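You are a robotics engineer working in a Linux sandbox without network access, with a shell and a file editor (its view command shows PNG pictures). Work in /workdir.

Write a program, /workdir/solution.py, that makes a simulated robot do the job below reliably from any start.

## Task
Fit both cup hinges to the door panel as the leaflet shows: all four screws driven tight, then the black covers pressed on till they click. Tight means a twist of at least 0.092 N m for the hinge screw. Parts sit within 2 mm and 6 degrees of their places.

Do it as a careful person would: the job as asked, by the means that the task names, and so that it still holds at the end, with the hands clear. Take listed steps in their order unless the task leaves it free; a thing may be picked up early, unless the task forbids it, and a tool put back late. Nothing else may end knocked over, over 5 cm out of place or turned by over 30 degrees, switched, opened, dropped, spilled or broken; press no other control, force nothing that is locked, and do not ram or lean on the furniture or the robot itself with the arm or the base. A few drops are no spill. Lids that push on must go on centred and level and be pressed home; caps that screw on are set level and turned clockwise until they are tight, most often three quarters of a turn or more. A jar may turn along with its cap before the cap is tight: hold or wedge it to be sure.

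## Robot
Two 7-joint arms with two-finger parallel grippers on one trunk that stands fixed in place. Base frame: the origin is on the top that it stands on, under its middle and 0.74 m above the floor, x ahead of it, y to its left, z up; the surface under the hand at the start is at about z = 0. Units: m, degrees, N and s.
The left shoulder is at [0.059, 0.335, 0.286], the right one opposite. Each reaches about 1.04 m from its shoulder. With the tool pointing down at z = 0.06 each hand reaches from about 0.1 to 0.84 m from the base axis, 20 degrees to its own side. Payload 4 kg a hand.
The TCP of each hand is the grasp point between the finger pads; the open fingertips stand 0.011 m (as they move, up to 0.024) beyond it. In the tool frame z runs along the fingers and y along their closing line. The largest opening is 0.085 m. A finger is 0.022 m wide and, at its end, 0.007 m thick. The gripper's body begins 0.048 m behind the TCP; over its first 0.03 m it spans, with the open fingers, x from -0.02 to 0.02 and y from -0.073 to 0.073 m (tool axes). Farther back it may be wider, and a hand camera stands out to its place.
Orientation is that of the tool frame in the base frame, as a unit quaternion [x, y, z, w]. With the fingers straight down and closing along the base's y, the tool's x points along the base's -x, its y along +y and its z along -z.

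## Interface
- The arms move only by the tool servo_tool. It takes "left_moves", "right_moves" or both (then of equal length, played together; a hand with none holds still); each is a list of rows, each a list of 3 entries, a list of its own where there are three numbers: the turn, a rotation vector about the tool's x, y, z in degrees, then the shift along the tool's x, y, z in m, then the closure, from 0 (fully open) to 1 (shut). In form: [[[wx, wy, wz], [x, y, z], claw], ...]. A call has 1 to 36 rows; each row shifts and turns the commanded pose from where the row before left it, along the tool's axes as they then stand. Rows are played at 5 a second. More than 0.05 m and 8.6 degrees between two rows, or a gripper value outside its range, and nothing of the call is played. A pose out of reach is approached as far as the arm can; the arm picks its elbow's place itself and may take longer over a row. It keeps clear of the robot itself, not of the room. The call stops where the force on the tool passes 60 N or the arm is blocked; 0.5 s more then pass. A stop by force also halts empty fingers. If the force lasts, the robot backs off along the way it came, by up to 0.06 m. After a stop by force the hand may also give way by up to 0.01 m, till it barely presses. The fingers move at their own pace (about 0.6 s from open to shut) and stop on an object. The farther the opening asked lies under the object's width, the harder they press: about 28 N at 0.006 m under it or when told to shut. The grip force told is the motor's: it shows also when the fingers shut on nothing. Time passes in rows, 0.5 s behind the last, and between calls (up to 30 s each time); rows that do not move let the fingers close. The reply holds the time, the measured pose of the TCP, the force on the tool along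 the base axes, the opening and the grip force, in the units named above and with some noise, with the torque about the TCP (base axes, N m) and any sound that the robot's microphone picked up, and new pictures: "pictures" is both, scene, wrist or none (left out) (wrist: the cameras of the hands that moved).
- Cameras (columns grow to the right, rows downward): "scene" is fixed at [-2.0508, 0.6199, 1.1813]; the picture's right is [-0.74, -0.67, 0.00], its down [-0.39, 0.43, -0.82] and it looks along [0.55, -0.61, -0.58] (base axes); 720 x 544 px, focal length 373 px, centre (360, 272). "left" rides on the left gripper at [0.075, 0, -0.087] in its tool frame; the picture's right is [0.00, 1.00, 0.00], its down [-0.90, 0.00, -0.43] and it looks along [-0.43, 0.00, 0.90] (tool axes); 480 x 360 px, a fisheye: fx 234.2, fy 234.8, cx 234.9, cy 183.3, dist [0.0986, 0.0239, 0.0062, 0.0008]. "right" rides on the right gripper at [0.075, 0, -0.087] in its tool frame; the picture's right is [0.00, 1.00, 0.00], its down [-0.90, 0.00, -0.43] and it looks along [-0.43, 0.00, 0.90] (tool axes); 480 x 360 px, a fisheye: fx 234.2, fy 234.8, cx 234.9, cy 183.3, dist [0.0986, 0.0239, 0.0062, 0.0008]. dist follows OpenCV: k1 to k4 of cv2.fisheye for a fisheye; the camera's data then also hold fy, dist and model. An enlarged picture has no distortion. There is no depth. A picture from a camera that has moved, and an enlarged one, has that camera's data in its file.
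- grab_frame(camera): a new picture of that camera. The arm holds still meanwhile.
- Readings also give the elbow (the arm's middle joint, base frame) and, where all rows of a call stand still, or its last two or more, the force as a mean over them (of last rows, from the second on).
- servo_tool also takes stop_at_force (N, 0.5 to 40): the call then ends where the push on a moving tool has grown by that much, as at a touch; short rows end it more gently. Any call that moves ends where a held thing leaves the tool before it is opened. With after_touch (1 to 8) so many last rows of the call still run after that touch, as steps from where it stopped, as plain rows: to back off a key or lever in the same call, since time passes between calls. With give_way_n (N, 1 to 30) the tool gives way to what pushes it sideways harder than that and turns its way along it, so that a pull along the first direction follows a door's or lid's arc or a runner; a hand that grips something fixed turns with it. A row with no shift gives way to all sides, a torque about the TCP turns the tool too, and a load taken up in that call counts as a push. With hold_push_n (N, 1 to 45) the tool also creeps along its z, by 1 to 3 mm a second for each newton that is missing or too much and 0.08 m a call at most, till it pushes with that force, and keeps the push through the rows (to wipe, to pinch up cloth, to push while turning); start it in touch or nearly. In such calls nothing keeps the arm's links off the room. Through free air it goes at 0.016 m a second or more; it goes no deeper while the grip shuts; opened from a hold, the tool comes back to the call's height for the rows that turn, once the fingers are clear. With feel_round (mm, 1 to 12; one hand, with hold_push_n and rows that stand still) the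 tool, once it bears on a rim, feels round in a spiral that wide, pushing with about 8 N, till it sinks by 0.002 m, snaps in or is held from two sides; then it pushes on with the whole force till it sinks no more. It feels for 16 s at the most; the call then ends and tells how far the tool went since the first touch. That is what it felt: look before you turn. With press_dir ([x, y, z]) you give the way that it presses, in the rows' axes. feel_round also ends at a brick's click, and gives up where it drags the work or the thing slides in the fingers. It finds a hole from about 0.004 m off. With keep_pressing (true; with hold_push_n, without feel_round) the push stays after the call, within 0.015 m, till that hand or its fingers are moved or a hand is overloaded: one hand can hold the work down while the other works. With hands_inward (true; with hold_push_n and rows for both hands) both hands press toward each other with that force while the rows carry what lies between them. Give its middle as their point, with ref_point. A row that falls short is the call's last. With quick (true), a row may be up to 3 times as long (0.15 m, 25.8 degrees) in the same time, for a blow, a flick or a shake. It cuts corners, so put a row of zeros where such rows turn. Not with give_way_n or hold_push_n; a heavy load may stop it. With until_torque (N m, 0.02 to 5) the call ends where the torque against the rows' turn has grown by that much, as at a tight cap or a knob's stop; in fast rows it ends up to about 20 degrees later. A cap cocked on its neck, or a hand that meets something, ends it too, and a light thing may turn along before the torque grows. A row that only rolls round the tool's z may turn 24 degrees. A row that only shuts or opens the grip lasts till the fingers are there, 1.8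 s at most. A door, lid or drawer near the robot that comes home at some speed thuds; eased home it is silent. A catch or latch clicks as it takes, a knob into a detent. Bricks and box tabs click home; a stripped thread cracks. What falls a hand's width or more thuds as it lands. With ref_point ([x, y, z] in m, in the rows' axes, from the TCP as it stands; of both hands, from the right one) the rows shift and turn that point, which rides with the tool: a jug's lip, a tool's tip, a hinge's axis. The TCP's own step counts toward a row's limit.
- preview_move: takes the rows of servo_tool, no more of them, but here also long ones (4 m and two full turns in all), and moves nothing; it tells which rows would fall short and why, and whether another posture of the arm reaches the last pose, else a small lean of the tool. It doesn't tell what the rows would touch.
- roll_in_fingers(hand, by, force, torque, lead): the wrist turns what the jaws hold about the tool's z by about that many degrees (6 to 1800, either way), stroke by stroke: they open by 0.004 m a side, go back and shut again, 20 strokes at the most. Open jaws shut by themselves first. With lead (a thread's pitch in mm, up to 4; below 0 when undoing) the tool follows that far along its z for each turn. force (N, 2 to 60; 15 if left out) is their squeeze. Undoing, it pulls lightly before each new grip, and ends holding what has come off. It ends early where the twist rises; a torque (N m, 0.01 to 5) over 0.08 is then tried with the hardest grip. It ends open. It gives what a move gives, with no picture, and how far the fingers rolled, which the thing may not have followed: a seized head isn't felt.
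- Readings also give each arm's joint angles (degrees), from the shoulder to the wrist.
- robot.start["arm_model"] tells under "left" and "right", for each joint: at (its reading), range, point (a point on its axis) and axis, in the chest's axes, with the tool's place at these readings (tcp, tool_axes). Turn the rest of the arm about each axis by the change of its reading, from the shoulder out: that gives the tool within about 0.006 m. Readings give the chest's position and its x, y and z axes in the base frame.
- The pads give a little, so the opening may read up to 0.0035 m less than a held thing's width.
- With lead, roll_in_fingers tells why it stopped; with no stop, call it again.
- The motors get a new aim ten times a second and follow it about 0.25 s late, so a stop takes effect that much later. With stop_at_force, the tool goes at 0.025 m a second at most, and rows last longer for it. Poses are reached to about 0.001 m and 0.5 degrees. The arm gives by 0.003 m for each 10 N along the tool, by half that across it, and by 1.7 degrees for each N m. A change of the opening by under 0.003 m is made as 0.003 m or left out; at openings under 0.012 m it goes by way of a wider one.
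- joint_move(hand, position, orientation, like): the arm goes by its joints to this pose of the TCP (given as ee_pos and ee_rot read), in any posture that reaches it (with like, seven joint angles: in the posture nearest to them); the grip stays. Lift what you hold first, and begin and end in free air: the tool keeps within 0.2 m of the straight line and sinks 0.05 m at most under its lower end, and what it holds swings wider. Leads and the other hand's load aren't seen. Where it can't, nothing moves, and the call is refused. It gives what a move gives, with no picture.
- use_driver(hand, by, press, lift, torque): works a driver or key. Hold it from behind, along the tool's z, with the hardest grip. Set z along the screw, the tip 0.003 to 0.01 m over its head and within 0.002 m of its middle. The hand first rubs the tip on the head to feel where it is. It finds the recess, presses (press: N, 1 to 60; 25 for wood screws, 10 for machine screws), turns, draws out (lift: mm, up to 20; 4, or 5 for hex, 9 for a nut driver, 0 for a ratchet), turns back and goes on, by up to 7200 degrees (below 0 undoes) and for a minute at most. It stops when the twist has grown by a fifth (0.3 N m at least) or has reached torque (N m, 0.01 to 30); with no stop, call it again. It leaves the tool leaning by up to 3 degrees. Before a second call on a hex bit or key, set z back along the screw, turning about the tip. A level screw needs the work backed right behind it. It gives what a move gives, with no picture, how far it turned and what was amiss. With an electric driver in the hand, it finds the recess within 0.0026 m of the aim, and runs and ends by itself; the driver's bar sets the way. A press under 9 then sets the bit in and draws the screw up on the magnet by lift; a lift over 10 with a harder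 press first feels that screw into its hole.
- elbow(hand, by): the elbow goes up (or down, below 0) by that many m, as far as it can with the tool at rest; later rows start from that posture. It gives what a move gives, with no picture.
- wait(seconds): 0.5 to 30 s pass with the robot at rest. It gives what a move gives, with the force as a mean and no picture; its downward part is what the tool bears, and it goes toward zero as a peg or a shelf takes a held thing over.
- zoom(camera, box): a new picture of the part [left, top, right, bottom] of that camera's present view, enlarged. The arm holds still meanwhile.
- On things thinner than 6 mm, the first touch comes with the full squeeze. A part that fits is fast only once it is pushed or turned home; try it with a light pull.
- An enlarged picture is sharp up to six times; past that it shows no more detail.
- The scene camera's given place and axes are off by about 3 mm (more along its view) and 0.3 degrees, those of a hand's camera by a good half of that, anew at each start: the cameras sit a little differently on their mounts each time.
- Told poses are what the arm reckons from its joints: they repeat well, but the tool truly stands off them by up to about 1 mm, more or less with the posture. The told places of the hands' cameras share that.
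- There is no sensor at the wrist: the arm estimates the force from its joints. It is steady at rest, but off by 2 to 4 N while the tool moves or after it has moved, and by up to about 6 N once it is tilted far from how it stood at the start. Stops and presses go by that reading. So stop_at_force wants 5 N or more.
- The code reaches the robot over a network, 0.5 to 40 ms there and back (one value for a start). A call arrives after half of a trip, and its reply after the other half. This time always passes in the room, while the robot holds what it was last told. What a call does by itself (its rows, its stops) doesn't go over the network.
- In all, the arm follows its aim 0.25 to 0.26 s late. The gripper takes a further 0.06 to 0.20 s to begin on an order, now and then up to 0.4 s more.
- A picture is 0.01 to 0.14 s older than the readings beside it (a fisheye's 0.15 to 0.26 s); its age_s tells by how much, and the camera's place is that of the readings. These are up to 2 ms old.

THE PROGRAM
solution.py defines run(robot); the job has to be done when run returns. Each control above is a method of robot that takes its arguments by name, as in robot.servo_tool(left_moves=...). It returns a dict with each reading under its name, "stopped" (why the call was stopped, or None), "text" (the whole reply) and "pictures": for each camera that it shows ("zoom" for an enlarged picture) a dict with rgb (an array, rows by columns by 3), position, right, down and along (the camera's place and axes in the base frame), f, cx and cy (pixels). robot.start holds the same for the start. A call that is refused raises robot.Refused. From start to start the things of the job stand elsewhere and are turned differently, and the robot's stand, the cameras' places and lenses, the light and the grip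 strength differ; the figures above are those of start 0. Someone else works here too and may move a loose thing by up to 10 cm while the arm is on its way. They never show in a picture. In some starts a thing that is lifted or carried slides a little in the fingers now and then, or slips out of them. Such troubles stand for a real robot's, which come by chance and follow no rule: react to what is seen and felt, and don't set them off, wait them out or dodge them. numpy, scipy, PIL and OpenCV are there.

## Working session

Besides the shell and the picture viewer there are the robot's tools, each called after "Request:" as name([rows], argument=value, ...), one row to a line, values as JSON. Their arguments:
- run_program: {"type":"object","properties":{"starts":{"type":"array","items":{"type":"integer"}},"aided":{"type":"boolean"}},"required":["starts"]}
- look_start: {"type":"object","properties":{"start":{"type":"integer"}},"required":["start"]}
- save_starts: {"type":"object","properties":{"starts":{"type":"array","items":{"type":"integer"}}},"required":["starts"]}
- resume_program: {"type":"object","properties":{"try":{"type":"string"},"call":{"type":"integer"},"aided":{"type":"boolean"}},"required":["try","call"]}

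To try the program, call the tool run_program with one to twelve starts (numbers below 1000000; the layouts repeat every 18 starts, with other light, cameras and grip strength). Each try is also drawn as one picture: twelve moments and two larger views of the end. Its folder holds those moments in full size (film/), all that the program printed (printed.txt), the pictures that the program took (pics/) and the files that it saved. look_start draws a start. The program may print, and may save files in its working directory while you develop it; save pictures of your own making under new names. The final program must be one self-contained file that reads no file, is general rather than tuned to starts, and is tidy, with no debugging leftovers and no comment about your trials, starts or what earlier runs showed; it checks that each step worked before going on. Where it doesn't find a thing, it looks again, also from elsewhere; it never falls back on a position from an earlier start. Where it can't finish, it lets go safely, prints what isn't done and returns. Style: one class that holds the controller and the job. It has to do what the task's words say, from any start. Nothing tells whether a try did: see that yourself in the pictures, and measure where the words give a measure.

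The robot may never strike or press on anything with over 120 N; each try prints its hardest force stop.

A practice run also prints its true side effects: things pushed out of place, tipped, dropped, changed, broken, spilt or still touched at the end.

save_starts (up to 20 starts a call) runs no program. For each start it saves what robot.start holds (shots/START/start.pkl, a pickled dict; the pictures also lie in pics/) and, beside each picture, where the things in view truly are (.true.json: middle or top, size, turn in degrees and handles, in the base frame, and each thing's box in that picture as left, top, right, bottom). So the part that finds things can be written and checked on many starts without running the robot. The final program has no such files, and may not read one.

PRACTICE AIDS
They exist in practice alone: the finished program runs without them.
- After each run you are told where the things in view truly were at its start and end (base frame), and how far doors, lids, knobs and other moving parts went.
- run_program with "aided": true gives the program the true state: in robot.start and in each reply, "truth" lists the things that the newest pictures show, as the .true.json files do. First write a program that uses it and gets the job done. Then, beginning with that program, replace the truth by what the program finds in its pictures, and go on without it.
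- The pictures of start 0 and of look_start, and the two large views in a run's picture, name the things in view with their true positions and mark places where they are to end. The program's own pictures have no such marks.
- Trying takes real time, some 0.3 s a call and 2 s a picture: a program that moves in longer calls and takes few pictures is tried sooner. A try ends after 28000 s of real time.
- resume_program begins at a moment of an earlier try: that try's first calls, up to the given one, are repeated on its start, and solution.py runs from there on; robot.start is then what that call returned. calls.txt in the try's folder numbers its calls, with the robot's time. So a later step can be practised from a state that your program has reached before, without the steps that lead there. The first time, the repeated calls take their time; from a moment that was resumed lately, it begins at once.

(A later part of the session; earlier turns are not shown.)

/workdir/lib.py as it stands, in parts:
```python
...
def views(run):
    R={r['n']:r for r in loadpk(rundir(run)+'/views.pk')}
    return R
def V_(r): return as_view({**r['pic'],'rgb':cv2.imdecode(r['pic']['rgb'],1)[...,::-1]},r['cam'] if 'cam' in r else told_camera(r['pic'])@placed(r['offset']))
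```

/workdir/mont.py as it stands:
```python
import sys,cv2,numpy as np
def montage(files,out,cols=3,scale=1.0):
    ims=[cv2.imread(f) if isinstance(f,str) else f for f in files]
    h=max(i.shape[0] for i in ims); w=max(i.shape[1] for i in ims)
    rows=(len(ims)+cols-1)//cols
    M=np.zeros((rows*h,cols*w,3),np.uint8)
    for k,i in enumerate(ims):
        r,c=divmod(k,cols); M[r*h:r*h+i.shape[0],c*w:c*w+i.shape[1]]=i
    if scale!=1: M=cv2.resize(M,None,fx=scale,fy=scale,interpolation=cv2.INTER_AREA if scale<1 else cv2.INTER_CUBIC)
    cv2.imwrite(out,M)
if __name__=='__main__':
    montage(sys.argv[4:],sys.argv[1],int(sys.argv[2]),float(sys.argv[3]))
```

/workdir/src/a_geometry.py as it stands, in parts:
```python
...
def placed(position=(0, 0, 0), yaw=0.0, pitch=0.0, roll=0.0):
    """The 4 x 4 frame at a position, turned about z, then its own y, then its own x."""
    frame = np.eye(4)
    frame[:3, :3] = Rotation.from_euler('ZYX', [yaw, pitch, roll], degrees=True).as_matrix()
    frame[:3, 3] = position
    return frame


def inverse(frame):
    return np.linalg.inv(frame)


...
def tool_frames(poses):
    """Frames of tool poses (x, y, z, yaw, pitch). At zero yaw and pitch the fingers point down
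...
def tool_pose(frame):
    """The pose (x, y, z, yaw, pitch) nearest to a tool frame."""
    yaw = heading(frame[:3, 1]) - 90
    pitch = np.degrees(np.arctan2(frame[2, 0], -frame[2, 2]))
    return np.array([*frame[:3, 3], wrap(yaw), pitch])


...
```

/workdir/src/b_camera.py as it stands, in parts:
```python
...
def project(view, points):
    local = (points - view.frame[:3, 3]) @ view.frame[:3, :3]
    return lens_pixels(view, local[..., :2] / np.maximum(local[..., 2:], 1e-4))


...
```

```bash
cd /workdir && sed -n 400,760p src/f_job.py
```

```text
            frame, score = refine(model, frame, shown, freedom, others=others, blurs=blurs, share=0)
        if score < 0.22:
            self.find_panel([self.panel.frame[:2, 3] + shift for shift in ((0, 0), (0, 0.1), (0, -0.1))])
            raise Trouble('the panel is not where it was seen')
        self.move_panel(frame)
        return views

    def locate_load(self):
        """Finds how the held thing sits in the fingers."""
        load, model, tool = self.load, self.load.thing.model, self.tool()
        focus = (0, 0, 0.06) if model is DRIVER else (0, 0, model.level) if model is not SCREW else model.middle
        view = self.closeup(apply(tool @ load.hold, focus), 0.75 * model.size)
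        pads = self.in_view()[:1]
        level, frame = placed(yaw=tool_pose(tool)[3]), tool @ load.hold
        guesses = [shifted(frame, -UP * drop * MM) for drop in np.arange(-3, 4 if model is SCREW else 20, 0.5)]
        guesses.sort(key=agreement(model, frame, [view], 3, pads, 0), reverse=True)
        frame, score = best_fit(refine(model, guess, [view], 'yzX' if model is SCREW else 'xyzXY', level, pads, (3, 1.5), 0)
                                for guess in guesses[:3])
        load.hold = inverse(tool) @ frame

    # ------------------------------------------------------------ taking and setting down

    def lose_load(self):
        thing, self.load = self.load.thing, None
        self.things.remove(thing)
        self.missed_at.append(self.tool()[:3, 3])
        raise Trouble(f'the {thing.model.name} slipped out of the fingers')

    def arrivals(self, hand, grasp_, hold, goals, boxes):
        """The options to bring a part, so held, to goals. A goal has the part's frame, a cost,
        and the shifts from there along which the tool comes in."""
        ways = np.array([[shifted(goal.frame @ inverse(hold), shift) for shift in goal.way] for goal in goals])
        spheres = np.vstack([hand_spheres(grasp_.width), hand_spheres(min(grasp_.width + 7 * MM, 0.085))])
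        costs = strain(self.arms[hand], ways, spheres, boxes)
        return [(goal, way[0], cost + goal.cost) for goal, way, cost in zip(goals, ways, costs) if cost < np.inf]

    def transfers(self, thing, frame, goals, final):
        """The options to take a thing from a frame and bring it to one of the goals."""
        model, boxes, options = thing.model, self.obstacles(thing), []
        all_boxes = boxes + boxes_of([Item(model=model, frame=frame)])
        for grasp_, hand in product(model.grasps, HANDS):
            if final and not grasp_.final:
                continue
            tool, spread = frame @ grasp_.approach, hand_spheres(grasp_.opening)
            way = np.array([shifted(tool, UP * model.hover * part) for part in (1, 0.5, 0)])
            cost = strain(self.arms[hand], way[None], np.vstack([spread, hand_spheres(grasp_.width)]), boxes)[0]
            if cost < np.inf:
                laden = np.vstack([hand_spheres(grasp_.width), load_spheres(model, grasp_.hold)])
                options += [Item(hand=hand, thing=thing, grasp=grasp_, goal=goal, cost=grasp_.cost + cost + more,
                                 stops=[(way[0], spread, all_boxes), (entry, laden, boxes)])
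                            for goal, entry, more in self.arrivals(hand, grasp_, grasp_.hold, goals(grasp_.hold), boxes)]
        return options

    def rests(self, model, cost=lambda frame: 0.0):
        """Goals that set a part down on a free place of the panel."""
        goals, boxes = [], self.obstacles(self.panel, self.stand)
        for x, y in product((-0.055, -0.01), (-0.09, 0, 0.09)):
            point = apply(self.panel.frame, (x, y, PANEL_TOP))
            if gaps(np.array([[*point, 0.04]]), boxes, 0)[0] > 0:
                frames = [placed(point, yaw) @ model.rest for yaw in range(0, 360, 30)]
                goals += [Item(frame=frame, cost=cost(frame), way=[UP * 0.03, UP * 0.002]) for frame in frames]
        return [goal for goal in goals if goal.cost < np.inf]

    def pick(self, model):
        """The loose part to take next; looks for one if none is known."""
        if self.missed_at:
            spots, self.missed_at = self.missed_at[-1:], []
            self.search([spot[:2] for spot in spots])
        if not self.loose(model):
            self.search(self.survey_spots())
        if not self.loose(model):
            raise Trouble(f'no loose {model.name} was found')
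        thing = max(self.loose(model), key=lambda part: part.score * (1 + 0.2 * self.setbacks * self.dice.random()))
        if model is SCREW and not thing.examined:
            self.grip(0.04)
            self.look_at(apply(thing.frame, model.middle), (0.145, 0.18, 0.23), 20, range(0, 360, 30))
            self.locate(thing, 0.014)
        return thing

    def fetch(self, model, goals):
        """Takes up a part so that it can be brought to one of the goals. Where it lies badly for
        that, it is first set down on the panel in a better way."""
        for _ in range(3):
            if self.load:
                return
            thing = self.driver if model is DRIVER else self.pick(model)
            option = self.choose([option for option in self.transfers(thing, thing.frame, goals, True)
                                  if option.cost < 5 + self.setbacks])
            if option:
                return self.take(option)
            if model is not DRIVER:
                rests = self.rests(model, lambda frame: min(
                    (option.cost for option in self.transfers(thing, frame, goals, True)), default=np.inf))
                option = rests and self.choose(self.transfers(thing, thing.frame, lambda hold: rests, False))
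            if not option:
                break
            self.take(option)
            self.set_down([option.goal])
        raise Trouble(f'no way to take the {model.name} was found')

    def take(self, option):
        thing, grasp_, model = option.thing, option.grasp, option.thing.model
        self.use(option.hand)
        self.grip(grasp_.opening)
        self.travel(option.stops[0][0])
        expected = thing.frame
        if model is DRIVER:
            self.locate_driver()
        else:
            self.locate(thing, 0.015)
        if max(np.divide(difference(expected, thing.frame), (0.012, 15))) > 1:
            raise Trouble(f'the {model.name} lies otherwise than it seemed')
        target = thing.frame @ grasp_.approach
        self.settle(shifted(target, UP * (0.012 if model is SCREW else model.hover * 0.7)), grasp_.spot, MM)
        touched = self.lower(self.tool()[2, 3] - target[2, 3] - 2 * MM, 8, 3 * MM)
        if touched and self.tool()[2, 3] > target[2, 3] + 3 * MM:
            raise Trouble(f'the fingers met something on their way down to the {model.name}')
        self.settle(target, grasp_.spot, (0.4 if model is SCREW else 1) * MM)
        miss = (apply(inverse(self.tool()) @ target, grasp_.spot) - grasp_.spot) * [1, 0, 1]
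        self.grip(0)
        if abs(self.reading('opening') - grasp_.width) > 2.5 * MM:
            self.grip(grasp_.opening)
            raise Trouble(f'the fingers did not close on the {model.name} as they should')
        self.load = Item(thing=thing, grasp=grasp_, hold=shifted(grasp_.hold, miss))
        self.rise(model.hover, 0.008)

    def bring(self, goals):
        """Carries the load to where the way in to the best of the goals begins. Gives that goal."""
        load, boxes, spheres = self.load, self.obstacles(), self.spheres(self.hand)
        option = self.choose([Item(hand=self.hand, goal=goal, cost=cost, stops=[(entry, spheres, boxes)])
                              for goal, entry, cost in self.arrivals(self.hand, load.grasp, load.hold, goals, boxes)])
        if option is None:
            raise Trouble(f'no way to bring the {load.thing.model.name} was found')
        self.travel(option.stops[0][0])
        return option.goal

    def hover(self, frame, height, point=np.zeros(3), tolerance=0.3 * MM):
        """Holds the load at a height over a frame, with its given point precisely in place."""
        self.settle(shifted(frame @ inverse(self.load.hold), UP * height), apply(self.load.hold, point), tolerance)

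    def height_over(self, frame, point=np.zeros(3)):
        return (apply(self.tool() @ self.load.hold, point) - apply(frame, point))[2]

    def release(self, spare):
        load, self.load = self.load, None
        load.thing.frame = self.tool() @ load.hold
        self.grip(load.grasp.width + spare)
        return load.thing

    def set_down(self, goals):
        goal = self.bring(goals)
        self.hover(goal.frame, 4 * MM, tolerance=MM)
        self.lower(4 * MM if self.load.thing.model is SCREW else 8 * MM)
        thing = self.release(0.012)
        thing.frame, thing.examined = goal.frame, False
        self.rise(thing.model.hover)

    # ------------------------------------------------------------ the steps of the job

    def fit_hinge(self, cup):
        def goals(hold):
            frame = self.panel.frame @ cup.seat
            aside = (frame @ inverse(hold))[:3, 1] * (0.06 if abs(hold[1, 1]) > 0.7 else 0.045)
            return [Item(frame=frame, cost=0, way=[side * aside + UP * 0.028, UP * 0.028, UP * 0]) for side in (-1, 1)]

        self.fetch(HINGE, goals)
        self.bring(goals(self.load.hold))
        self.locate_load()
        self.locate_panel(cup)
        seat, depth = self.panel.frame @ cup.seat, PANEL_TOP - CUP_FLOOR
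        self.slide(shifted(seat @ inverse(self.load.hold), UP * 0.024))
        for shift in [np.zeros(2), *circle(1.6 * MM, corners=6)]:
            self.hover(shifted(seat, [*shift, 0]), depth + 2.5 * MM)
            self.lower(depth + 7 * MM, 8)
            if self.height_over(seat) < 2.5 * MM:
                break
            self.rise(depth + 3 * MM - self.height_over(seat))
        else:
            raise Trouble('the hinge did not go into its cup')
        hinge = self.release(0.02)
        self.rise(HINGE.hover)
        hinge.frame = seat
        views = self.locate_panel(cup, hinge)
        frame, score = match(HINGE, self.panel.frame @ cup.seat, views[0], 5 * MM, range(-12, 13, 4), self.in_view())
        hinge.frame, found = frame, inverse(self.panel.frame @ cup.seat) @ frame
        if score < HINGE.sure or max(np.divide(difference(np.eye(4), found), (1.5 * MM, 2))) > 1:
            raise Trouble('the hinge does not sit true in its cup')
        cup.hinge, hinge.seat = hinge, turned(cup.seat, heading(found[:3, 0]))

    def stand_screw(self, hole):
        standing = hole.seat @ placed(UP * (SCREW_LENGTH - 1.5 * MM))
        tip = -UP * SCREW_LENGTH

        def goals(hold):
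            frames = [(turned(self.panel.frame @ standing, yaw), yaw) for yaw in range(-150, 181, 30)]
            return [Item(frame=frame, cost=(yaw / 120) ** 2, yaw=yaw,
                         way=[side * frame[:3, 1] * 0.03 + UP * 0.025, UP * 0.02, UP * 0])
                    for frame, yaw in frames for side in (-1, 1)]

        self.fetch(SCREW, goals)
        goal = self.bring(goals(self.load.hold))
        self.locate_load()
        self.locate_panel(hole.cup)
        seat = turned(self.panel.frame @ standing, goal.yaw)
        self.slide(shifted(seat @ inverse(self.load.hold), UP * 0.018))
        for shift in [np.zeros(2), *circle(1.6 * MM, corners=6)]:
            self.hover(shifted(seat, [*shift, 0]), 5 * MM, tip)
            self.lower(9 * MM, 5, 0.7 * MM)
            if self.height_over(seat, tip) < 1.2 * MM:
                break
            self.rise(4 * MM)
        else:
            raise Trouble('the screw did not go into its hole')
        screw = self.release(7 * MM)
        self.rise(0.02, 0.005)
        self.grip(0.05)
        view = self.closeup(seat[:3, 3], 0.02)
        frame, score = match(SCREW, seat, view, 4 * MM, (0,), self.in_view())
        screw.frame, screw.seat, hole.screw = seat, standing, screw

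    def drive_screw(self, hole):
        def goals(hold):
            frames = [turned(self.panel.frame @ hole.seat @ placed(UP * 0.015), yaw) for yaw in range(0, 360, 30)]
            return [Item(frame=frame, cost=0.5 * (1 + (frame @ inverse(hold))[0, 0]),
                         way=[UP * 0.02 - (frame @ inverse(hold))[:3, 0] * 0.018, UP * 0.012, -UP * 0.012])
                    for frame in frames]

        self.fetch(DRIVER, goals)
        goal = self.bring(goals(self.load.hold))
        self.locate_load()
        before = self.panel.frame
        self.locate_panel(hole.cup)
        head = self.panel.frame @ inverse(before) @ goal.frame
        self.hover(head, 7 * MM, tolerance=0.4 * MM)
        reply = self.call('use_driver', hand=self.hand, by=7200, press=12, lift=5, torque=0.13)
        sunk = -self.height_over(head)
        self.withdraw()
        if 'click' not in str(reply.get('heard')) or sunk < 8 * MM:
            raise Trouble('the screw was not driven home')
        hole.tight, hole.screw.seat = True, hole.seat @ placed(UP * 3.7 * MM)

    def withdraw(self):
        """Eases the bit out of the screw, so that it doesn't lift the panel."""
        for _ in range(5):
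            self.rise(2 * MM, MM)
        self.rise(0.02, 0.005)

    def return_driver(self):
        def goal_for(hold):
            frame = self.block.frame @ DRIVER.rest
            return Item(frame=frame, cost=0, way=[UP * 0.09 - (frame @ inverse(hold))[:3, 0] * 0.025, UP * 0.08, UP * 0])

        self.bring([goal_for(self.load.hold)])
        self.locate_load()
        view = self.closeup(apply(self.block.frame, UP * BLOCK.level), BLOCK.size)
        frame, score = match(BLOCK, self.block.frame, view, 0.02, BLOCK.turns, self.in_view())
        if score > BLOCK.sure:
            self.block.frame = frame
        home = self.block.frame @ DRIVER.rest
        self.hover(home, 0.07, tolerance=0.5 * MM)
        self.lower(0.062, 8, 3 * MM)
        if self.height_over(home) < 0.012:
            self.lower(0.015, 6)
        if self.height_over(home) > 6 * MM:
            self.rise(0.08 - self.height_over(home))
            raise Trouble('the driver did not go into its block')
        self.release(0.03)
        self.rise(0.06)

    def fit_cover(self, cup):
        def seat():
            return self.panel.frame @ cup.hinge.seat @ placed((FLANGE_X * MM, 0, PANEL_TOP - CUP_FLOOR))

        def goals(hold):
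            back = -seat()[:3, 0] * 0.012
            return [Item(frame=turned(seat(), yaw), yaw=yaw, way=[back + UP * 0.07, back + UP * 0.011, UP * 0.011, UP * 0],
                         cost=0.5 * (1 + (turned(seat(), yaw) @ inverse(hold))[0, 0])) for yaw in (0, 180)]

        self.fetch(COVER, goals)
        goal = self.bring(goals(self.load.hold))
        self.locate_load()
        self.locate_panel(cup)
        frame = turned(seat(), goal.yaw)
        self.slide(shifted(frame @ inverse(self.load.hold), goal.way[1]), 0.012)
        self.hover(frame, 0.009)
        self.lower(0.011)
        snapped = 'snap' in str(self.state.get('heard'))
        while not snapped and self.reading('force')[2] < 32 and self.height_over(frame) > -4 * MM:
            self.rise(-1.5 * MM)
            snapped = 'snap' in str(self.state.get('heard'))
        cover = self.release(0.019)
        self.rise(0.07)
        if not snapped:
            raise Trouble('the cover did not click')
        cover.seat, cup.cover = inverse(self.panel.frame) @ frame, cover

    def wake(self):
        """Lifts both hands clear, parks them, and calibrates their cameras."""
        for self.hand in HANDS:
            x, y, z = self.tool()[:3, 3]
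            self.rise(max(0.33 - z, 0), 0.03)
            self.slide(shifted(self.tool(), (min(0.45 - x, 0), 0, 0)), 0.03)
        for self.hand in HANDS[::-1]:
            self.parked = False
            self.park()
            self.calibrate()

    def steps_left(self):
        """What remains to do, in its order, as (description, method, arguments)."""
        steps = [] if self.driver else [('find the panel and the parts', self.survey, ())]
        steps += [(f'fit {cup.name}', self.fit_hinge, (cup,)) for cup in self.cups if not cup.hinge]
        standing = [(f'set {hole.name}', self.stand_screw, (hole,)) for hole in self.holes if not hole.screw]
        driving = [(f'tighten {hole.name}', self.drive_screw, (hole,)) for hole in self.holes if not hole.tight]
        if self.load and self.load.thing is self.driver and (standing or not driving):
            steps.append(('put the driver back', self.return_driver, ()))
        return steps + standing + driving + [(f'press the cover on {cup.name}', self.fit_cover, (cup,))
                                             for cup in self.cups if not cup.cover]

    def regroup(self):
        """Gets clear after a setback."""
        try:
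            if self.tool()[2, 3] < 0.3:
                self.rise(0.04)
        except Trouble:
            pass

    def run(self):
        self.wake()
        while self.steps_left() and self.setbacks < 8:
            description, step, arguments = self.steps_left()[0]
            try:
                step(*arguments)
                self.setbacks = 0
            except Trouble as trouble:
                print(f'Trying to {description}: {trouble}.')
                self.setbacks += 1
                self.regroup()
        self.park()
        for description, _, _ in self.steps_left():
            print(f'Not done: {description}.')


def run(robot):
    HingeFitter(robot).run()
```

```bash
cd /workdir && cat dev/log.py lib.py fake.py lg.sh sv.py tr.py t15.py
```

```text
# ======== development harness (not part of the final program)
import pickle, time, functools, traceback, os
_LOG = open('log.txt', 'w'); _T0 = time.time(); _J = [None]; _N = [0, 0]; _TRUTH = {}
def _w(*a):
    t = _J[0].state.get('time', 0) if _J[0] else 0
    _LOG.write('%6.1f c%-4d ' % (t, _N[0]) + ' '.join(str(x) for x in a) + '\n'); _LOG.flush()
def _d(f): return '(%.1f %.1f %.1f|%.1f %.1f %.1f)' % (*(f[:3, 3] * 1000), *Rotation.from_matrix(f[:3, :3]).as_euler('ZYX', degrees=True))
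def _p(f): return '(%.1f %.1f %.1f|%.0f %.0f)' % (*(f[:3, 3] * 1000), *tool_pose(f)[3:])
def _name(m): return next((k for k, v in globals().items() if v is m and k.isupper()), 'joined')
_FITS = []; _VIEWS = []; _CTX = []
def _wrap(name):
    f = getattr(HingeFitter, name)
    @functools.wraps(f)
    def g(self, *a, **k):
        _J[0] = self; _CTX.append(name); t = time.time()
        if name not in ('choose', 'lower', 'hover', 'travel'): _w('>' * len(_CTX), name, self.hand[0], *[getattr(x, 'name', '') for x in a if isinstance(x, Item)])
        try: r = f(self, *a, **k)
        except Trouble as e:
            if not hasattr(e, 'said'): e.said = 1; _w('!! TROUBLE in', name, ':', e)
            raise
        finally: _CTX.pop()
        if name == 'choose': _w('   choose', len(a[0]), 'finite', sum(o.cost < np.inf for o in a[0]), '->', r and (r.hand, round(r.cost, 2), [_p(s[0]) for s in r.stops]), '%.1fs' % (time.time() - t))
        if name == 'travel': _w('   at', self.hand[0], _p(self.tool()), 'J', self.reading('joint angles').round().astype(int).tolist())
        if name in ('lower', 'hover'): _w('  ', name, r, _p(self.tool()), 'F', self.reading('force').tolist(), 'load', self.load and _d(self.tool() @ self.load.hold))
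        if name in ('take', 'locate_load'): _w('   hold', _d(self.load.hold), 'open', self.reading('opening'))
        if name == 'calibrate': _w('   mount', _d(self.mount[self.hand]))
        if name == 'find_parts':
            for th in self.things[3:]: _w('    thing', _name(th.model), _d(th.frame), round(float(th.score), 2))
        return r
    setattr(HingeFitter, name, g)
for _n in [n for n in '''calibrate park travel choose lower hover look_at find_panel find_furnishings find_parts survey search locate locate_driver locate_panel locate_load
 fetch take bring set_down fit_hinge stand_screw drive_screw withdraw return_driver fit_cover regroup release check_screw'''.split() if hasattr(HingeFitter, n)]: _wrap(_n)
_call0 = HingeFitter.call
def _call(self, name, **k):
    _J[0] = self; r = _call0(self, name, **k); _N[0] += 1
    for t in r.get('truth', []) or []: _TRUTH[(t['name'], tuple(t['centre']))] = t
    if name in ('zoom', 'grab_frame'):
        pic = r['pictures']['zoom' if name == 'zoom' else k['camera']]
        _N[1] += 1; tr = [t for t in r.get('truth', []) or []]
        rec = dict(n=_N[1], call=_N[0], ctx=list(_CTX), hand=self.hand, tool=self.tool(), opening=float(self.reading('opening')), cam=self.tool() @ self.mount[self.hand], truth=tr,
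                   pic={**pic, 'rgb': cv2.imencode('.jpg', np.ascontiguousarray(np.asarray(pic['rgb'], np.uint8)[..., ::-1]), [cv2.IMWRITE_JPEG_QUALITY, 97, cv2.IMWRITE_JPEG_SAMPLING_FACTOR, cv2.IMWRITE_JPEG_SAMPLING_FACTOR_444])[1]},
                   hold=self.load and self.load.hold.copy(), load=self.load and _name(self.load.thing.model), things=[(_name(t.model), t.frame.copy(), None if t.seat is None else t.seat.copy()) for t in self.things])
        with open('views.pk', 'ab') as f: pickle.dump(rec, f)
        if _CTX and _CTX[-1] not in ('survey', 'search', 'calibrate', 'find_panel'):
            _w('   view', _N[1], [(t['name'].split()[-1], *[round(c * 1000) for c in t['centre']], t.get('yaw'), t.get('tilt')) for t in tr if any(s in t['name'] for s in ('hinge screw', 'cup hinge', 'cover', 'laminated', 'tool block')) or t['name'] == 'electric cross screwdriver'] if tr else '')
    elif r.get('stopped') or r.get('heard') or name != 'servo_tool' or (_CTX and _CTX[-1] in ('withdraw', 'fit_cover')):
        _w('   *', name, 'stop:', (r.get('stopped') or '')[:90], 'heard:', r.get('heard'), 'turned', r.get('turned'), _p(self.tool()), 'F', self.reading('force').tolist(), 'T', self.reading('wrist_torque').tolist(), 'open', self.reading('opening'))
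        if name == 'use_driver': _w('   text', r['text'][:100].replace('\n', ' '), {a: b for a, b in r.items() if not a.startswith(('left', 'right', 'chest', 'text', 'pictures', 'truth'))})
    return r
HingeFitter.call = _call
_DEPTH = [0]
def _wrapf(name):
    f = globals()[name]
    def g(*a, **k):
        _DEPTH[0] += 1
        try: r = f(*a, **k)
        finally: _DEPTH[0] -= 1
        if not _DEPTH[0] and _CTX and _CTX[-1] not in ('find_parts',) and r[0] is not None:
            m = _name(a[0]) if isinstance(a[0], Item) else 'ORANGE'
            _w('   fit', name, m, _d(r[0]), '%.2f' % r[1], 'from', _d(a[1]) if isinstance(a[1], np.ndarray) and a[1].shape == (4, 4) else '')
            with open('fits.pk', 'ab') as o: pickle.dump(dict(n=_N[1], ctx=list(_CTX), model=m, frame=r[0], score=r[1], guess=a[1] if isinstance(a[1], np.ndarray) else None), o)
        return r
    globals()[name] = g
for _n in ('refine', 'match', 'sweep', 'orange_handle'): _wrapf(_n)
_run0 = run
def run(robot):
    try: _run0(robot)
    except Exception: _w(traceback.format_exc()); print(traceback.format_exc()[-600:])
    _w('END real', round(time.time() - _T0), 'cpu', round(time.process_time()))
    print('sim', _J[0].state.get('time'), 'real', round(time.time() - _T0), 'calls', _N)
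import glob,pickle,time,json,os,sys
for f in sorted(glob.glob('/workdir/src/[a-m]_*.py')): exec(compile(open(f).read(),f,'exec'))
from mont import montage
np.set_printoptions(precision=4,suppress=True,linewidth=170)
def old(run,n): return as_view(pickle.load(open(glob.glob(f'runs/{run}*/v{n:03d}_*.pkl')[0],'rb'))['pic'])
def draw(view,items,scale=2,others=(),text=''):
    im=cv2.resize(view.rgb[...,::-1],None,fx=scale,fy=scale,interpolation=cv2.INTER_CUBIC)
    for k,(m,f) in enumerate(items):
        p,_,_=outline(m,f,view,others)
        for u in (project(view,apply(f,p))+0.5)*scale-0.5:
            if abs(u).max()<5000: cv2.circle(im,(int(u[0]*16),int(u[1]*16)),12,(0,255,0),-1,cv2.LINE_AA,4)
    cv2.putText(im,text,(3,14),0,0.5,(0,255,255),1)
    return im
def desc(f): return (f[:3,3]*1000).round(2).tolist(), Rotation.from_matrix(f[:3,:3]).as_euler('ZYX',degrees=True).round(1).tolist()
def rec(run): return pickle.load(open(glob.glob(f'runs/{run}*/views.pkl')[0],'rb'))
def ground(v,z,px=(240,240)):
    d=v.frame[:3,:3]@np.array([*((np.array(px)-v.centre)/v.focus),1]); return v.frame[:3,3]+d*(z-v.frame[2,3])/d[2]
def truth(V,name):
    return list({tuple(t['centre']):t for v in V for t in v['truth'] if t['name'].startswith(name)}.values())
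def loadpk(path):
    out=[]
    with open(path,'rb') as f:
        while True:
            try: out.append(pickle.load(f))
            except EOFError: return out
def rundir(run): return sorted(glob.glob(f'/workdir/runs/{run}*'))[0]
def views(run):
    R={r['n']:r for r in loadpk(rundir(run)+'/views.pk')}
    return R
def V_(r): return as_view({**r['pic'],'rgb':cv2.imdecode(r['pic']['rgb'],1)[...,::-1]},r['cam'] if 'cam' in r else told_camera(r['pic'])@placed(r['offset']))
# kinematic stand-in for the robot with perfect sight: exercises the planner only
import sys,pickle,time,glob,types
exec(compile(open('/workdir/solution.py').read().split('# ======== development')[0],'solution.py','exec'))
np.set_printoptions(precision=3,suppress=True,linewidth=170)
class Fake:
    class Refused(Exception): pass
    def __init__(s,start):
        s.start=start; s.state={k:v for k,v in start.items() if k not in('pictures',)}; s.arms={h:arm_model(start,h) for h in HANDS}
        s.q={h:np.radians(start[h+'_joint angles']) for h in HANDS}; s.width=0; s.t=0
    def reply(s,stopped=None):
        for h in HANDS:
            f=forward(s.arms[h],s.q[h][None])[0][0]; s.state[h+'_ee_pos']=f[:3,3].tolist(); s.state[h+'_ee_rot']=Rotation.from_matrix(f[:3,:3]).as_quat().tolist(); s.state[h+'_joint angles']=np.degrees(s.q[h]).tolist()
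        return dict(s.state,stopped=stopped,time=s.t,heard='click snap')
    def servo_tool(s,left_moves=None,right_moves=None,**k):
        h='left' if left_moves else 'right'; rows=left_moves or right_moves; a=s.arms[h]
        f=forward(a,s.q[h][None])[0][0]; F=[]
        for w,t,c in rows:
            assert np.linalg.norm(w)<=8.6 and np.linalg.norm(t)<=.05,(w,t)
            d=placed(t); d[:3,:3]=Rotation.from_rotvec(w,degrees=True).as_matrix(); f=f@d; F.append(f)
        q,_,m=follow(a,s.q[h][None],np.array(F+[f])[None]); s.q[h]=q[0,-1]; s.t+=len(rows)/5+.5
        sl=np.degrees(np.minimum(q-a.limits[:,0],a.limits[:,1]-q)).min()
        if sl<1: print('   LIMIT',h,np.degrees(s.q[h]).round())
        s.state[h+'_opening']=max(.085*(1-c),s.width if c==1 else 0); return s.reply()
    def solve(s,h,f,q):
        s.q[h]=follow(s.arms[h],np.radians(q)[None],np.array([f]*8)[None])[0][0,-1]; return s.reply()
    def joint_move(s,hand,position,orientation,like):
        print('   joint_move',hand,np.degrees(s.q[hand]).round(),np.round(s.state[hand+'_ee_pos'],2)); f=placed(position); f[:3,:3]=Rotation.from_quat(orientation).as_matrix(); return s.solve(hand,f,np.array(like,float))
    def elbow(s,hand,by):
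        a=s.arms[hand]; q=s.q[hand]; f=forward(a,q[None])[0][0]
        for _ in range(150):
            _,J,pl=forward(a,q[None]); n=np.linalg.svd(J[0])[2][-1]*.03
            c=max((q+n,q-n),key=lambda x:forward(a,x[None])[2][0,3,2])
            c=follow(a,c[None],f[None,None])[0][0,-1]
            if forward(a,c[None])[2][0,3,2]<=pl[0,3,2] or np.minimum(c-a.limits[:,0],a.limits[:,1]-c).min()<.05: break
            q=c
        if V: print('   elbow',np.degrees(s.q[hand]).round(),np.degrees(q).round())
        s.q[hand]=q; return s.reply()
def world(n):
    import lay
    T=lay.things(n)
    if n<9: T+=[t for v in pickle.load(open(f'runs/016_start{36+n}/views.pkl','rb')) for t in v['truth']]
    if glob.glob(f'truth/{n}.pkl'): T=pickle.load(open(f'truth/{n}.pkl','rb'))
    return list({(t['name'],tuple(np.round(t['centre'][:2],2))):t for t in T}.values())
class Blind(HingeFitter):
    def calibrate(s): pass
    def overview(s): print('   look',s.hand[0],tool_pose(s.tool()).round(2)) if V else 0
    def tiles(s,p): return []
    def T(s,name): return [t for t in s.truth if t['name'].startswith(name)]
    def find_panel(s,spots):
        s.look_over(spots[0]); t=s.T('lamin')[0]; s.panel=s.panel or s.add(PANEL,placed((*t['centre'][:2],0),t['yaw']+90)); return []
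    def find_furnishings(s,views):
        w=np.array([*s.T('plywood')[0]['centre'][:2],0]); L=s.T('door hinges'); L=np.array([*L[0]['centre'][:2],0]) if L else w+(.15,.435,0)
        s.add(LEAFLET,placed(L-(.0965,0,0),0,36.2)); s.add(RACK,placed(w-(.087,0,0))); s.add(SCREW_BLOCK,placed(w+(-.277,.435,0)))
        s.block=s.add(BLOCK,placed(w+(-.042,.653,0))); s.driver=s.add(DRIVER,s.block.frame@DRIVER.rest)
        s.wall.frame=placed((L[0]+.0935,0,0)); s.unseen.frame=placed((0,w[1]-.1,0))
    def find_parts(s,tiles):
        for t in s.T('cup hinge')[:2]: s.add(HINGE,placed((*t['centre'][:2],0),t['yaw']+90))
        for t in s.T('hinge cover')[:2]: s.add(COVER,placed((*t['centre'][:2],0),t['yaw']+90))
        for t in s.T('hinge screw')[:4]: s.add(SCREW,placed((*t['centre'][:2],0.01*(t['centre'][2]>.01)),t['yaw']+180)@LYING)
        while len(s.loose(SCREW))<4: s.add(SCREW,placed((.2,s.panel.frame[1,3]-.2-.03*len(s.loose(SCREW)),0))@LYING)
    def locate(s,thing,reach): thing.examined=True
    def locate_driver(s): pass
    def locate_load(s): pass
    def locate_panel(s,cup,spared=None): return [None]
    def closeup(s,*a): pass
    def take(s,o):
        s.robot.width=o.grasp.width
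        print('  take',o.thing.model.name,(o.thing.frame[:2,3]*1000).round(),o.hand[0],'pose',tool_pose(o.stops[0][0])[3:].round(),'->',tool_pose(o.stops[1][0])[3:].round(),'cost %.1f'%o.cost,'RELAY' if len(o.goal.way)==2 else '','%.0fs'%(time.process_time()-T0)) if V or o.cost>4 else s.line.append(o.thing.model.name[0]+o.hand[0]+'*'*(len(o.goal.way)==2))
        super().take(o)
    def lower(s,depth,force=6,step=MM):
        if s.load and force!=0:
            m=s.load.thing.model; z=(s.tool()@s.load.hold)[2,3]; depth=min(depth,z-{HINGE:.0065,SCREW:.0224,DRIVER:.006,COVER:.018}[m])
        return super().lower(depth,force,step)
    def call(s,name,**k):
        if name=='use_driver': s.rise(-.019); return s.state
        return super().call(name,**k)
refine=lambda m,f,*a,**k:(f,1.0)
match=lambda m,f,*a,**k:(f,1.0)
V=len(sys.argv)==2
for n in map(int,sys.argv[1:]):
    T0=time.process_time(); r=Fake(pickle.load(open(f'shots/{n}/start.pkl','rb'))); j=Blind(r); j.truth=world(n); j.line=[]
    print('layout',n); j.run(); print('  ',' '.join(j.line),'sim %.0f cpu %.0f'%(r.t,time.process_time()-T0))
#!/bin/bash
# lg.sh RUN [from] [to] : condensed log
f=$(ls -d /workdir/runs/$1*|head -1)/log.txt
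grep -v -e 'thing SCREW' -e 'thing PANEL' -e 'thing LEAF' -e 'thing RACK' -e 'thing SCREW_B' -e 'thing BLOCK' -e 'thing DRIVER' -e ' view ' -e 'look_at' -e ' choose ' -e '> release' -e '> locate' -e 'refine PANEL' -e 'fit sweep' -e '> park' -e '\* elbow' $f | awk -v a=${2:-0} -v b=${3:-99999} '$1>=a && $1<=b' | sed -e 's/stopped in row/row/; s/the force on the tool changed by as much as was asked; the//; s/heard: None//; s/turned None//; s/  */ /g' | cut -c1-${W:-190}
# sv.py RUN cols scale n1 n2 ... : montage of stored views, with the fits made on them ('-' prefix: no overlay)
from lib import *
run,cols,scale=sys.argv[1],int(sys.argv[2]),float(sys.argv[3]); R=views(run)
try: F=loadpk(rundir(run)+'/fits.pk')
except FileNotFoundError: F=[]
ims=[]
for a in sys.argv[4:]:
    n=abs(int(a)); r=R[n]; v=V_(r)
    items=[] if a[0]=='-' else [(globals()[f['model']],f['frame']) for f in F if f['n']==n and f['model'] in globals() and f['model']!='ORANGE'][-1:]
    ims.append(draw(v,items,scale,text=f"{n} {r['ctx'][-1]}"))
h=max(i.shape[0] for i in ims); w=max(i.shape[1] for i in ims)
ims=[cv2.copyMakeBorder(i,0,h-i.shape[0],0,w-i.shape[1],0) for i in ims]
while len(ims)%cols: ims.append(ims[0]*0)
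cv2.imwrite('pics/m1.png',np.vstack([np.hstack(ims[k:k+cols]) for k in range(0,len(ims),cols)]))
# tr.py RUN name [a b]: changes of the truth for things whose name contains `name`
from lib import *
R=views(sys.argv[1]); last=None; a,b=(int(x) for x in (sys.argv[3:5] or (0,9999)))
for n,r in R.items():
    s=sorted((*[round(c*1000) for c in t['centre']],round(t['yaw']),t['tilt']) for t in r['truth'] if sys.argv[2] in t['name'] and 'yaw' in t)
    if s and s!=last and a<=n<=b: print(n,'c%d'%r['call'],r['ctx'][-1],*s)
    last=s or last
import lib
from lib import *
import t14
def grads(rgb,blur,hp):
    L=np.log(rgb.astype(np.float32)+25); soft=cv2.GaussianBlur(L,(0,0),blur)
    if hp: soft=soft-cv2.GaussianBlur(L,(0,0),hp*blur)
    return cv2.Sobel(soft,-1,1,0),cv2.Sobel(soft,-1,0,1)
def mk(hp,fl):
  def edge_field(rgb, blur):
    across, along = grads(rgb,blur,hp)
    field = np.dstack([(across ** 2 - along ** 2).sum(2), (2 * across * along).sum(2)])
    strength = np.sqrt(np.hypot(field[..., 0], field[..., 1]))
    reach = 2 * int(np.ceil(1.5 * blur)) + 1
    crest = cv2.dilate(strength, np.ones((reach, reach), np.uint8))
    floor = 1.5 * np.median(strength) + fl / blur
    return field / (crest ** 2 + np.float32(floor ** 2))[..., None]
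  return edge_field
def screw(tw=.35,fw=.5,L=14.4,D=4.8,hw=1):
    return shape(0.4, solid((circle(8.9), -2.1), (circle(8.9), 1.0), (circle(7.3), 2.1)),
              solid((circle(D), -2.1), (circle(D), 1.1-L), (circle(3.6), -L)), line(circle(5.8), 2.1),
              thread(D+.2, 1.1-L, -3.1, 0.5, tw), facets(8.95, -2.1, 1.0, fw),level=0, grain=0.15 * MM)
def data():
  D=[]
  for run in sorted(glob.glob('runs/020*')):
    R=views(run[5:]); F=loadpk(run+'/fits.pk')
    for f in F:
        if f['model']!='SCREW' or f['ctx'][-1]!='locate': continue
        r=R[f['n']]; T=[np.array(t['centre']) for t in r['truth'] if t['name']=='hinge screw']; g=apply(f['guess'],SCREW.middle)
        t=min(T,key=lambda t:np.linalg.norm(t-g),default=None)
        if t is not None and np.linalg.norm(t-g)<.025: D.append((f"{run[-2:]}/{f['n']}",r,t,f['guess']))
  return D
def fits(m,r,t,guess):
    v=V_(r); oth=[(fingers(round(r['opening']/MM)),r['tool'])]; out=[]
    p=apply(guess,m.middle); guess=shifted(guess,(t-p)*[1,1,0]); p=apply(guess,m.middle)
    Fs=[placed(p,y)@placed(-p)@guess for y in range(0,360,10)]
    for g in scan(m,Fs,v,placed(p),.008,m.grain,6,oth):
        f,s=refine(m,g,[v],others=oth,blurs=(2.5,1.5)); s*=len(outline(m,f,v,oth)[0])/len(outline(m,f,v)[0]); out.append((s,f))
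    out.sort(key=lambda o:-o[0]); s,f=out[0]
    o=max([q for q,g in out if difference(f,g)[0]>.002 or difference(f,g)[1]>20],default=0)
    return s,o,np.linalg.norm((apply(f,(0,0,-.00615))-t)[:2])*1000,f
if __name__=='__main__':
  D=data()
  for hp,fl,kw in eval(sys.argv[1]):
    lib.edge_field=mk(hp,fl); m=screw(**kw); A=np.array([fits(m,*d[1:])[:3] for d in D]); ok=A[:,2]<1.8
    print(hp,fl,kw,'bad',[(d[0],round(a[2],1)) for d,a in zip(D,A) if a[2]>=1.8],'score',np.percentile(A[ok,0],(0,10,50)).round(2),'ratio',np.sort(A[ok,1]/A[ok,0])[::-1][[0,2,7,30]].round(2),'err',A[ok,2].mean().round(2),flush=True)
```

```bash
cd /workdir && ls runs | tr '\n' ' '; ls runs/020_start39* ; cat runs/020_start39*/printed.txt | head -20; python tr.py 020_start39 'cup hinge' | head -20; python tr.py 018_start36 'cup hinge' | tail -4; W=170 ./lg.sh 020_start39 | grep -n -B12 -A3 'slipped' | head -60
```

```text
002_start0 003_start0 004_start0 005_start0 006_start0 007_start0 008_start0 009_start0 010_start0 011_start0 012_start0 013_start0 014_start0 015_start19 015_start25 016_start36 016_start37 016_start38 016_start39 016_start40 016_start41 016_start42 016_start43 016_start44 017_start0 018_start36 018_start37 018_start38 018_start39 019_start36 020_start36 020_start37 020_start39 020_start40 020_start42 020_start44 calls.txt
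film
film.png
fits.pk
log.txt
pics
printed.txt
solution.py
views.pk
Trying to fit the right hinge: the hinge did not go into its cup.
Trying to fit the left hinge: the hinge slipped out of the fingers.
Trying to fit the left hinge: no loose hinge was found.
Trying to fit the left hinge: no loose hinge was found.
Trying to fit the left hinge: no loose hinge was found.
Trying to fit the left hinge: no loose hinge was found.
Trying to fit the left hinge: no loose hinge was found.
Trying to fit the left hinge: no loose hinge was found.
Trying to fit the left hinge: no loose hinge was found.
Not done: fit the left hinge.
Not done: set the right screw of the right hinge.
Not done: set the left screw of the right hinge.
Not done: set the right screw of the left hinge.
Not done: set the left screw of the left hinge.
Not done: tighten the right screw of the right hinge.
Not done: tighten the left screw of the right hinge.
Not done: tighten the right screw of the left hinge.
Not done: tighten the left screw of the left hinge.
Not done: press the cover on the right hinge.
Not done: press the cover on the left hinge.
1 c6 calibrate (209, -101, 38, 69, 0) (531, -186, 38, -11, 0)
29 c59 locate_load (209, -101, 38, 69, 0) (445, -87, 69, -99, 1)
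32 c144 locate_load (209, -101, 38, 69, 0) (446, -87, 68, -99, 1)
35 c156 locate_panel (209, -101, 38, 69, 0) (456, -27, 44, -99, 3)
38 c173 search (181, -121, 17, 139, 91) (456, -27, 44, -99, 3)
1 c6 calibrate (303, -138, 38, 154, 0) (408, -87, 38, -86, 0)
29 c56 locate_load (303, -138, 38, 154, 0) (382, -30, 72, -90, 0)
32 c72 locate_panel (303, -138, 38, 154, 0) (384, 30, 44, -90, 3)
75 c139 search (349, -10, 35, -144, 91) (384, 30, 44, -90, 3)
82- 217.9 c157 fit refine joined (391.3 68.6 0.0|-9.0 0.0 0.0) 0.75 from (391.2 68.8 0.0|-8.8 0.0 0.0)
83- 217.9 c157 fit refine joined (391.2 68.5 0.0|-8.9 0.0 0.0) 0.73 from (391.3 68.6 0.0|-9.0 0.0 0.0)
84- 217.9 c157 fit match HINGE (455.3 -27.3 6.5|-8.9 0.0 0.0) 0.46 from (454.6 -27.5 6.5|-8.9 0.0 0.0)
85- 217.9 c157 > fit_hinge l the left hinge
86- 217.9 c157 >> fetch l hinge
87- 217.9 c157 >>> take l 
88- 225.6 c161 at l (198.7 -96.9 115.0|69 0) J [78, 32, 10, 102, -8, 46, 46]
89- 225.6 c162 fit match HINGE (208.3 -100.6 0.0|158.9 0.0 0.0) 0.61 from (208.4 -100.2 0.0|159.2 0.0 0.0)
90- 230.2 c164 lower False (199.3 -96.5 71.5|69 -0) F [1.5, 0.4, -0.5] load None
91- 235.0 c167 hold (-0.7 -10.0 70.4|90.0 0.0 180.0) open 0.0136
92- 235.0 c167 >> bring l
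93- 238.2 c169 * servo_tool stop: row 5 (left hand): the held thing left the tool; the commanded pose is now the (260.1 -55.6 130.1|104 0) F [0.4, -0.6, 0.2] T [0.05, -0.02,
94: 238.2 c169 !! TROUBLE in travel : the hinge slipped out of the fingers
95- 238.2 c169 > regroup l
96- 239.7 c170 > fit_hinge l the left hinge
97- 239.7 c170 >> fetch l hinge
```

```bash
cd /workdir && python - <<'E'
from lib import *
ims=[]
for run,tp in (('020_start39',(.181,-.121,.017)),('018_start36',(.349,-.010,.035))):
    R=views(run); c=[]
    for n,r in R.items():
        if r['ctx'][-1]!='search' or r['pic'].get('dist') is not None: continue
        v=V_(r); p=project(v,np.array([tp]))[0]
        if (abs(p-240)<150).all(): c.append((n,p,v))
    print(run,[x[0] for x in c])
    for n,p,v in c[:3]:
        x,y=p.astype(int); im=v.rgb[max(y-110,0):y+110,max(x-110,0):x+110,::-1]; ims.append(cv2.resize(im,(440,440),interpolation=cv2.INTER_CUBIC))
while len(ims)%3: ims.append(ims[0]*0)
cv2.imwrite('pics/m1.png',np.vstack([np.hstack(ims[k:k+3]) for k in range(0,len(ims),3)]))
R=views('020_start39'); print([t for t in R[38]['truth'] if 'cup hinge' in t['name']])
E
```

```text
020_start39 [39, 56, 76, 116, 136, 156, 176]
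018_start36 [53, 73, 77, 99, 119, 139, 159, 179, 199]
[{'name': 'cup hinge', 'centre': [0.181, -0.121, 0.017], 'size': [0.06, 0.035, 0.076], 'yaw': 139.0, 'tilt': 91, 'foot_top_z': [-0.001, 0.036]}, {'name': 'cup hinge', 'centre': [0.456, -0.027, 0.044], 'size': [0.06, 0.035, 0.076], 'yaw': -99.0, 'tilt': 3, 'foot_top_z': [0.005, 0.083]}]
```

View /workdir/pics/m1.png

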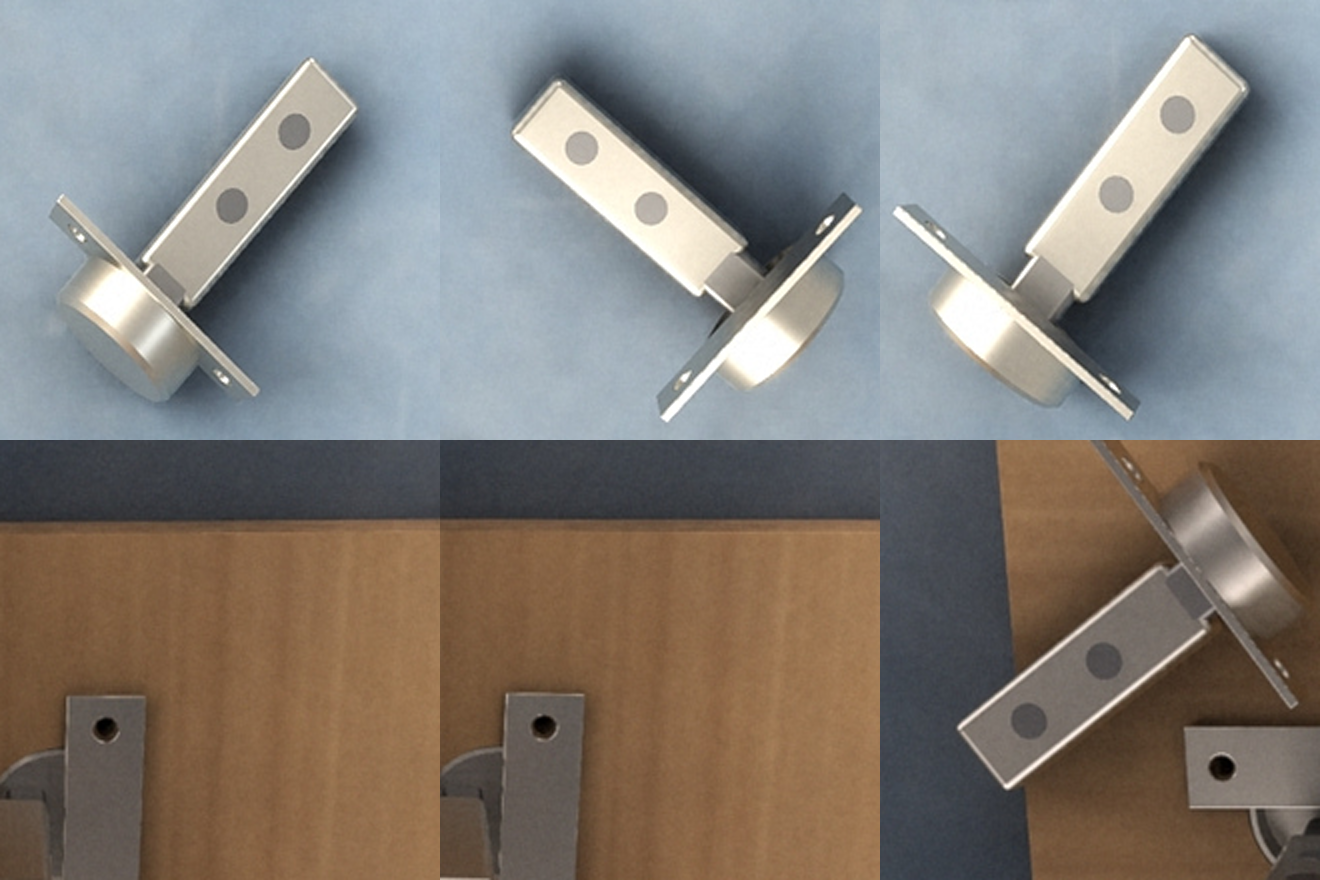

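```bash
cd /workdir && grep -n -B7 -A2 'fell short' runs/020_start42/log.txt | grep -v ' view ' | cut -c1-260 | head -40; sed -n 236,246p runs/020_start42/calls.txt | cut -c1-300;  grep -n -B7 -A2 'fell short' runs/020_start36/log.txt | grep -v ' view ' | cut -c1-260 | head -22
```

```text
490- 442.7 c234  > regroup r
491- 444.8 c235  > stand_screw r the left screw of the right hinge
492- 444.8 c235  >> fetch r screw
493- 444.8 c235     choose 10 finite 10 -> ('left', np.float64(6.96), ['(355.9 -133.2 53.8|-143 54)', '(413.8 -24.1 72.1|4 -25)']) 0.5s
494- 444.8 c235  >>> take r 
495- 444.8 c235  >>>> park r
496- 453.2 c237     at r (261.9 -628.8 349.9|125 0) J [-31, 6, 29, 92, -3, 82, 5]
497: 464.1 c241  !! TROUBLE in travel : the arm fell short of its goal
498- 464.1 c241  > regroup l
499- 465.6 c242  > stand_screw l the left screw of the right hinge
500- 465.6 c242  >> fetch l screw
501- 465.6 c242     choose 11 finite 11 -> ('left', np.float64(5.4), ['(355.9 -133.2 53.8|-143 54)', '(409.2 35.8 72.1|4 -25)']) 0.4s
502- 465.6 c242  >>> take l 
503: 470.4 c246  !! TROUBLE in travel : the arm fell short of its goal
504- 470.4 c246  > regroup l
505- 471.9 c247  > stand_screw l the left screw of the right hinge
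506- 471.9 c247  >> fetch l screw
507- 471.9 c247     choose 11 finite 11 -> ('left', np.float64(6.28), ['(355.9 -133.2 53.8|-143 54)', '(413.8 -24.1 72.1|4 -25)']) 0.5s
508- 471.9 c247  >>> take l 
509: 476.7 c251  !! TROUBLE in travel : the arm fell short of its goal
510- 476.7 c251  > regroup l
511- 478.2 c252  > stand_screw l the left screw of the right hinge
512- 478.2 c252  >> fetch l screw
513- 478.2 c252     choose 11 finite 11 -> ('left', np.float64(5.28), ['(355.9 -133.2 53.8|-143 54)', '(409.2 35.8 72.1|4 -25)']) 0.3s
514- 478.2 c252  >>> take l 
515: 482.9 c256  !! TROUBLE in travel : the arm fell short of its goal
516- 482.9 c256  > regroup l
517- 484.4 c257  > stand_screw l the left screw of the right hinge
518- 484.4 c257  >> fetch l screw
519- 484.4 c257     choose 11 finite 11 -> ('left', np.float64(5.25), ['(355.9 -133.2 53.8|-143 54)', '(413.8 -24.1 72.1|4 -25)']) 0.3s
520- 484.4 c257  >>> take l 
521: 489.1 c261  !! TROUBLE in travel : the arm fell short of its goal
522- 489.1 c261  > regroup l
523- 490.6 c262  > stand_screw l the left screw of the right hinge
524- 490.6 c262  >> fetch l screw
525- 490.6 c262     choose 11 finite 11 -> ('left', np.float64(5.9), ['(355.9 -133.2 53.8|-143 54)', '(409.2 35.8 72.1|4 -25)']) 0.9s
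526- 490.6 c262  >>> take l 
527: 495.3 c266  !! TROUBLE in travel : the arm fell short of its goal
528- 495.3 c266  > regroup l
529- 496.8 c267  > stand_screw l the left screw of the right hinge
236 447.5 s servo_tool
237 453.2 s servo_tool
238 454.7 s servo_tool
239 462.3 s servo_tool
240 463.4 s servo_tool
241 464.1 s servo_tool
242 465.6 s servo_tool
243 467.2 s servo_tool
244 468.6 s servo_tool
245 469.7 s servo_tool
246 470.4 s servo_tool
317- 344.2 c211     at l (136.0 -198.8 40.4|60 20) J [55, 47, -28, 103, 14, 20, 34]
318- 344.2 c211  >>> locate l 
320- 344.2 c212     fit match SCREW (112.9 -238.6 4.4|-145.6 79.0 -0.0) 0.24 from (120.5 -233.6 4.4|0.0 79.0 0.0)
321- 344.2 c212     choose 0 finite 0 -> None 0.0s
322- 344.2 c212     choose 619 finite 619 -> ('left', np.float64(3.54), ['(118.7 -234.7 55.3|-146 -0)', '(299.5 31.2 73.3|-120 -0)']) 0.3s
323- 344.2 c212  >>> take l 
324: 358.9 c217  !! TROUBLE in travel : the arm fell short of its goal
325- 358.9 c217  > regroup l
326- 360.4 c218  > stand_screw l the left screw of the right hinge
327- 360.4 c218  >> fetch l screw
328- 360.4 c218     choose 0 finite 0 -> None 0.0s
329- 360.4 c218     choose 619 finite 619 -> ('left', np.float64(3.08), ['(112.7 -238.8 57.6|-146 -20)', '(295.9 24.9 75.6|-120 -20)']) 0.2s
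330- 360.4 c218  >>> take l 
331: 367.0 c222  !! TROUBLE in travel : the arm fell short of its goal
332- 367.0 c222  > regroup l
333- 368.6 c223  > stand_screw l the left screw of the right hinge
```

```bash
cd /workdir && cat > dev/p1.py <<'E'

def run(robot):
    print(robot.start['text'][:1500])
    j = SimpleNamespace(state=robot.start)
    hand='left'
    f = placed(robot.start['left_ee_pos']); f[:3,:3]=Rotation.from_quat(robot.start['left_ee_rot']).as_matrix()
    print(tool_pose(f))
    goal = tool_frames([.3559,-.1332,.0538,-143,54])
    step = inverse(f) @ goal
    r = robot.preview_move(left_moves=[[Rotation.from_matrix(step[:3,:3]).as_rotvec(degrees=True).tolist(), step[:3,3].tolist(), .7]])
    print(r['text'][:900]); print({k:v for k,v in r.items() if k not in ('text','pictures')})
E
cat src/a_geometry.py dev/p1.py > solution.py
```

```text
(no output)
```

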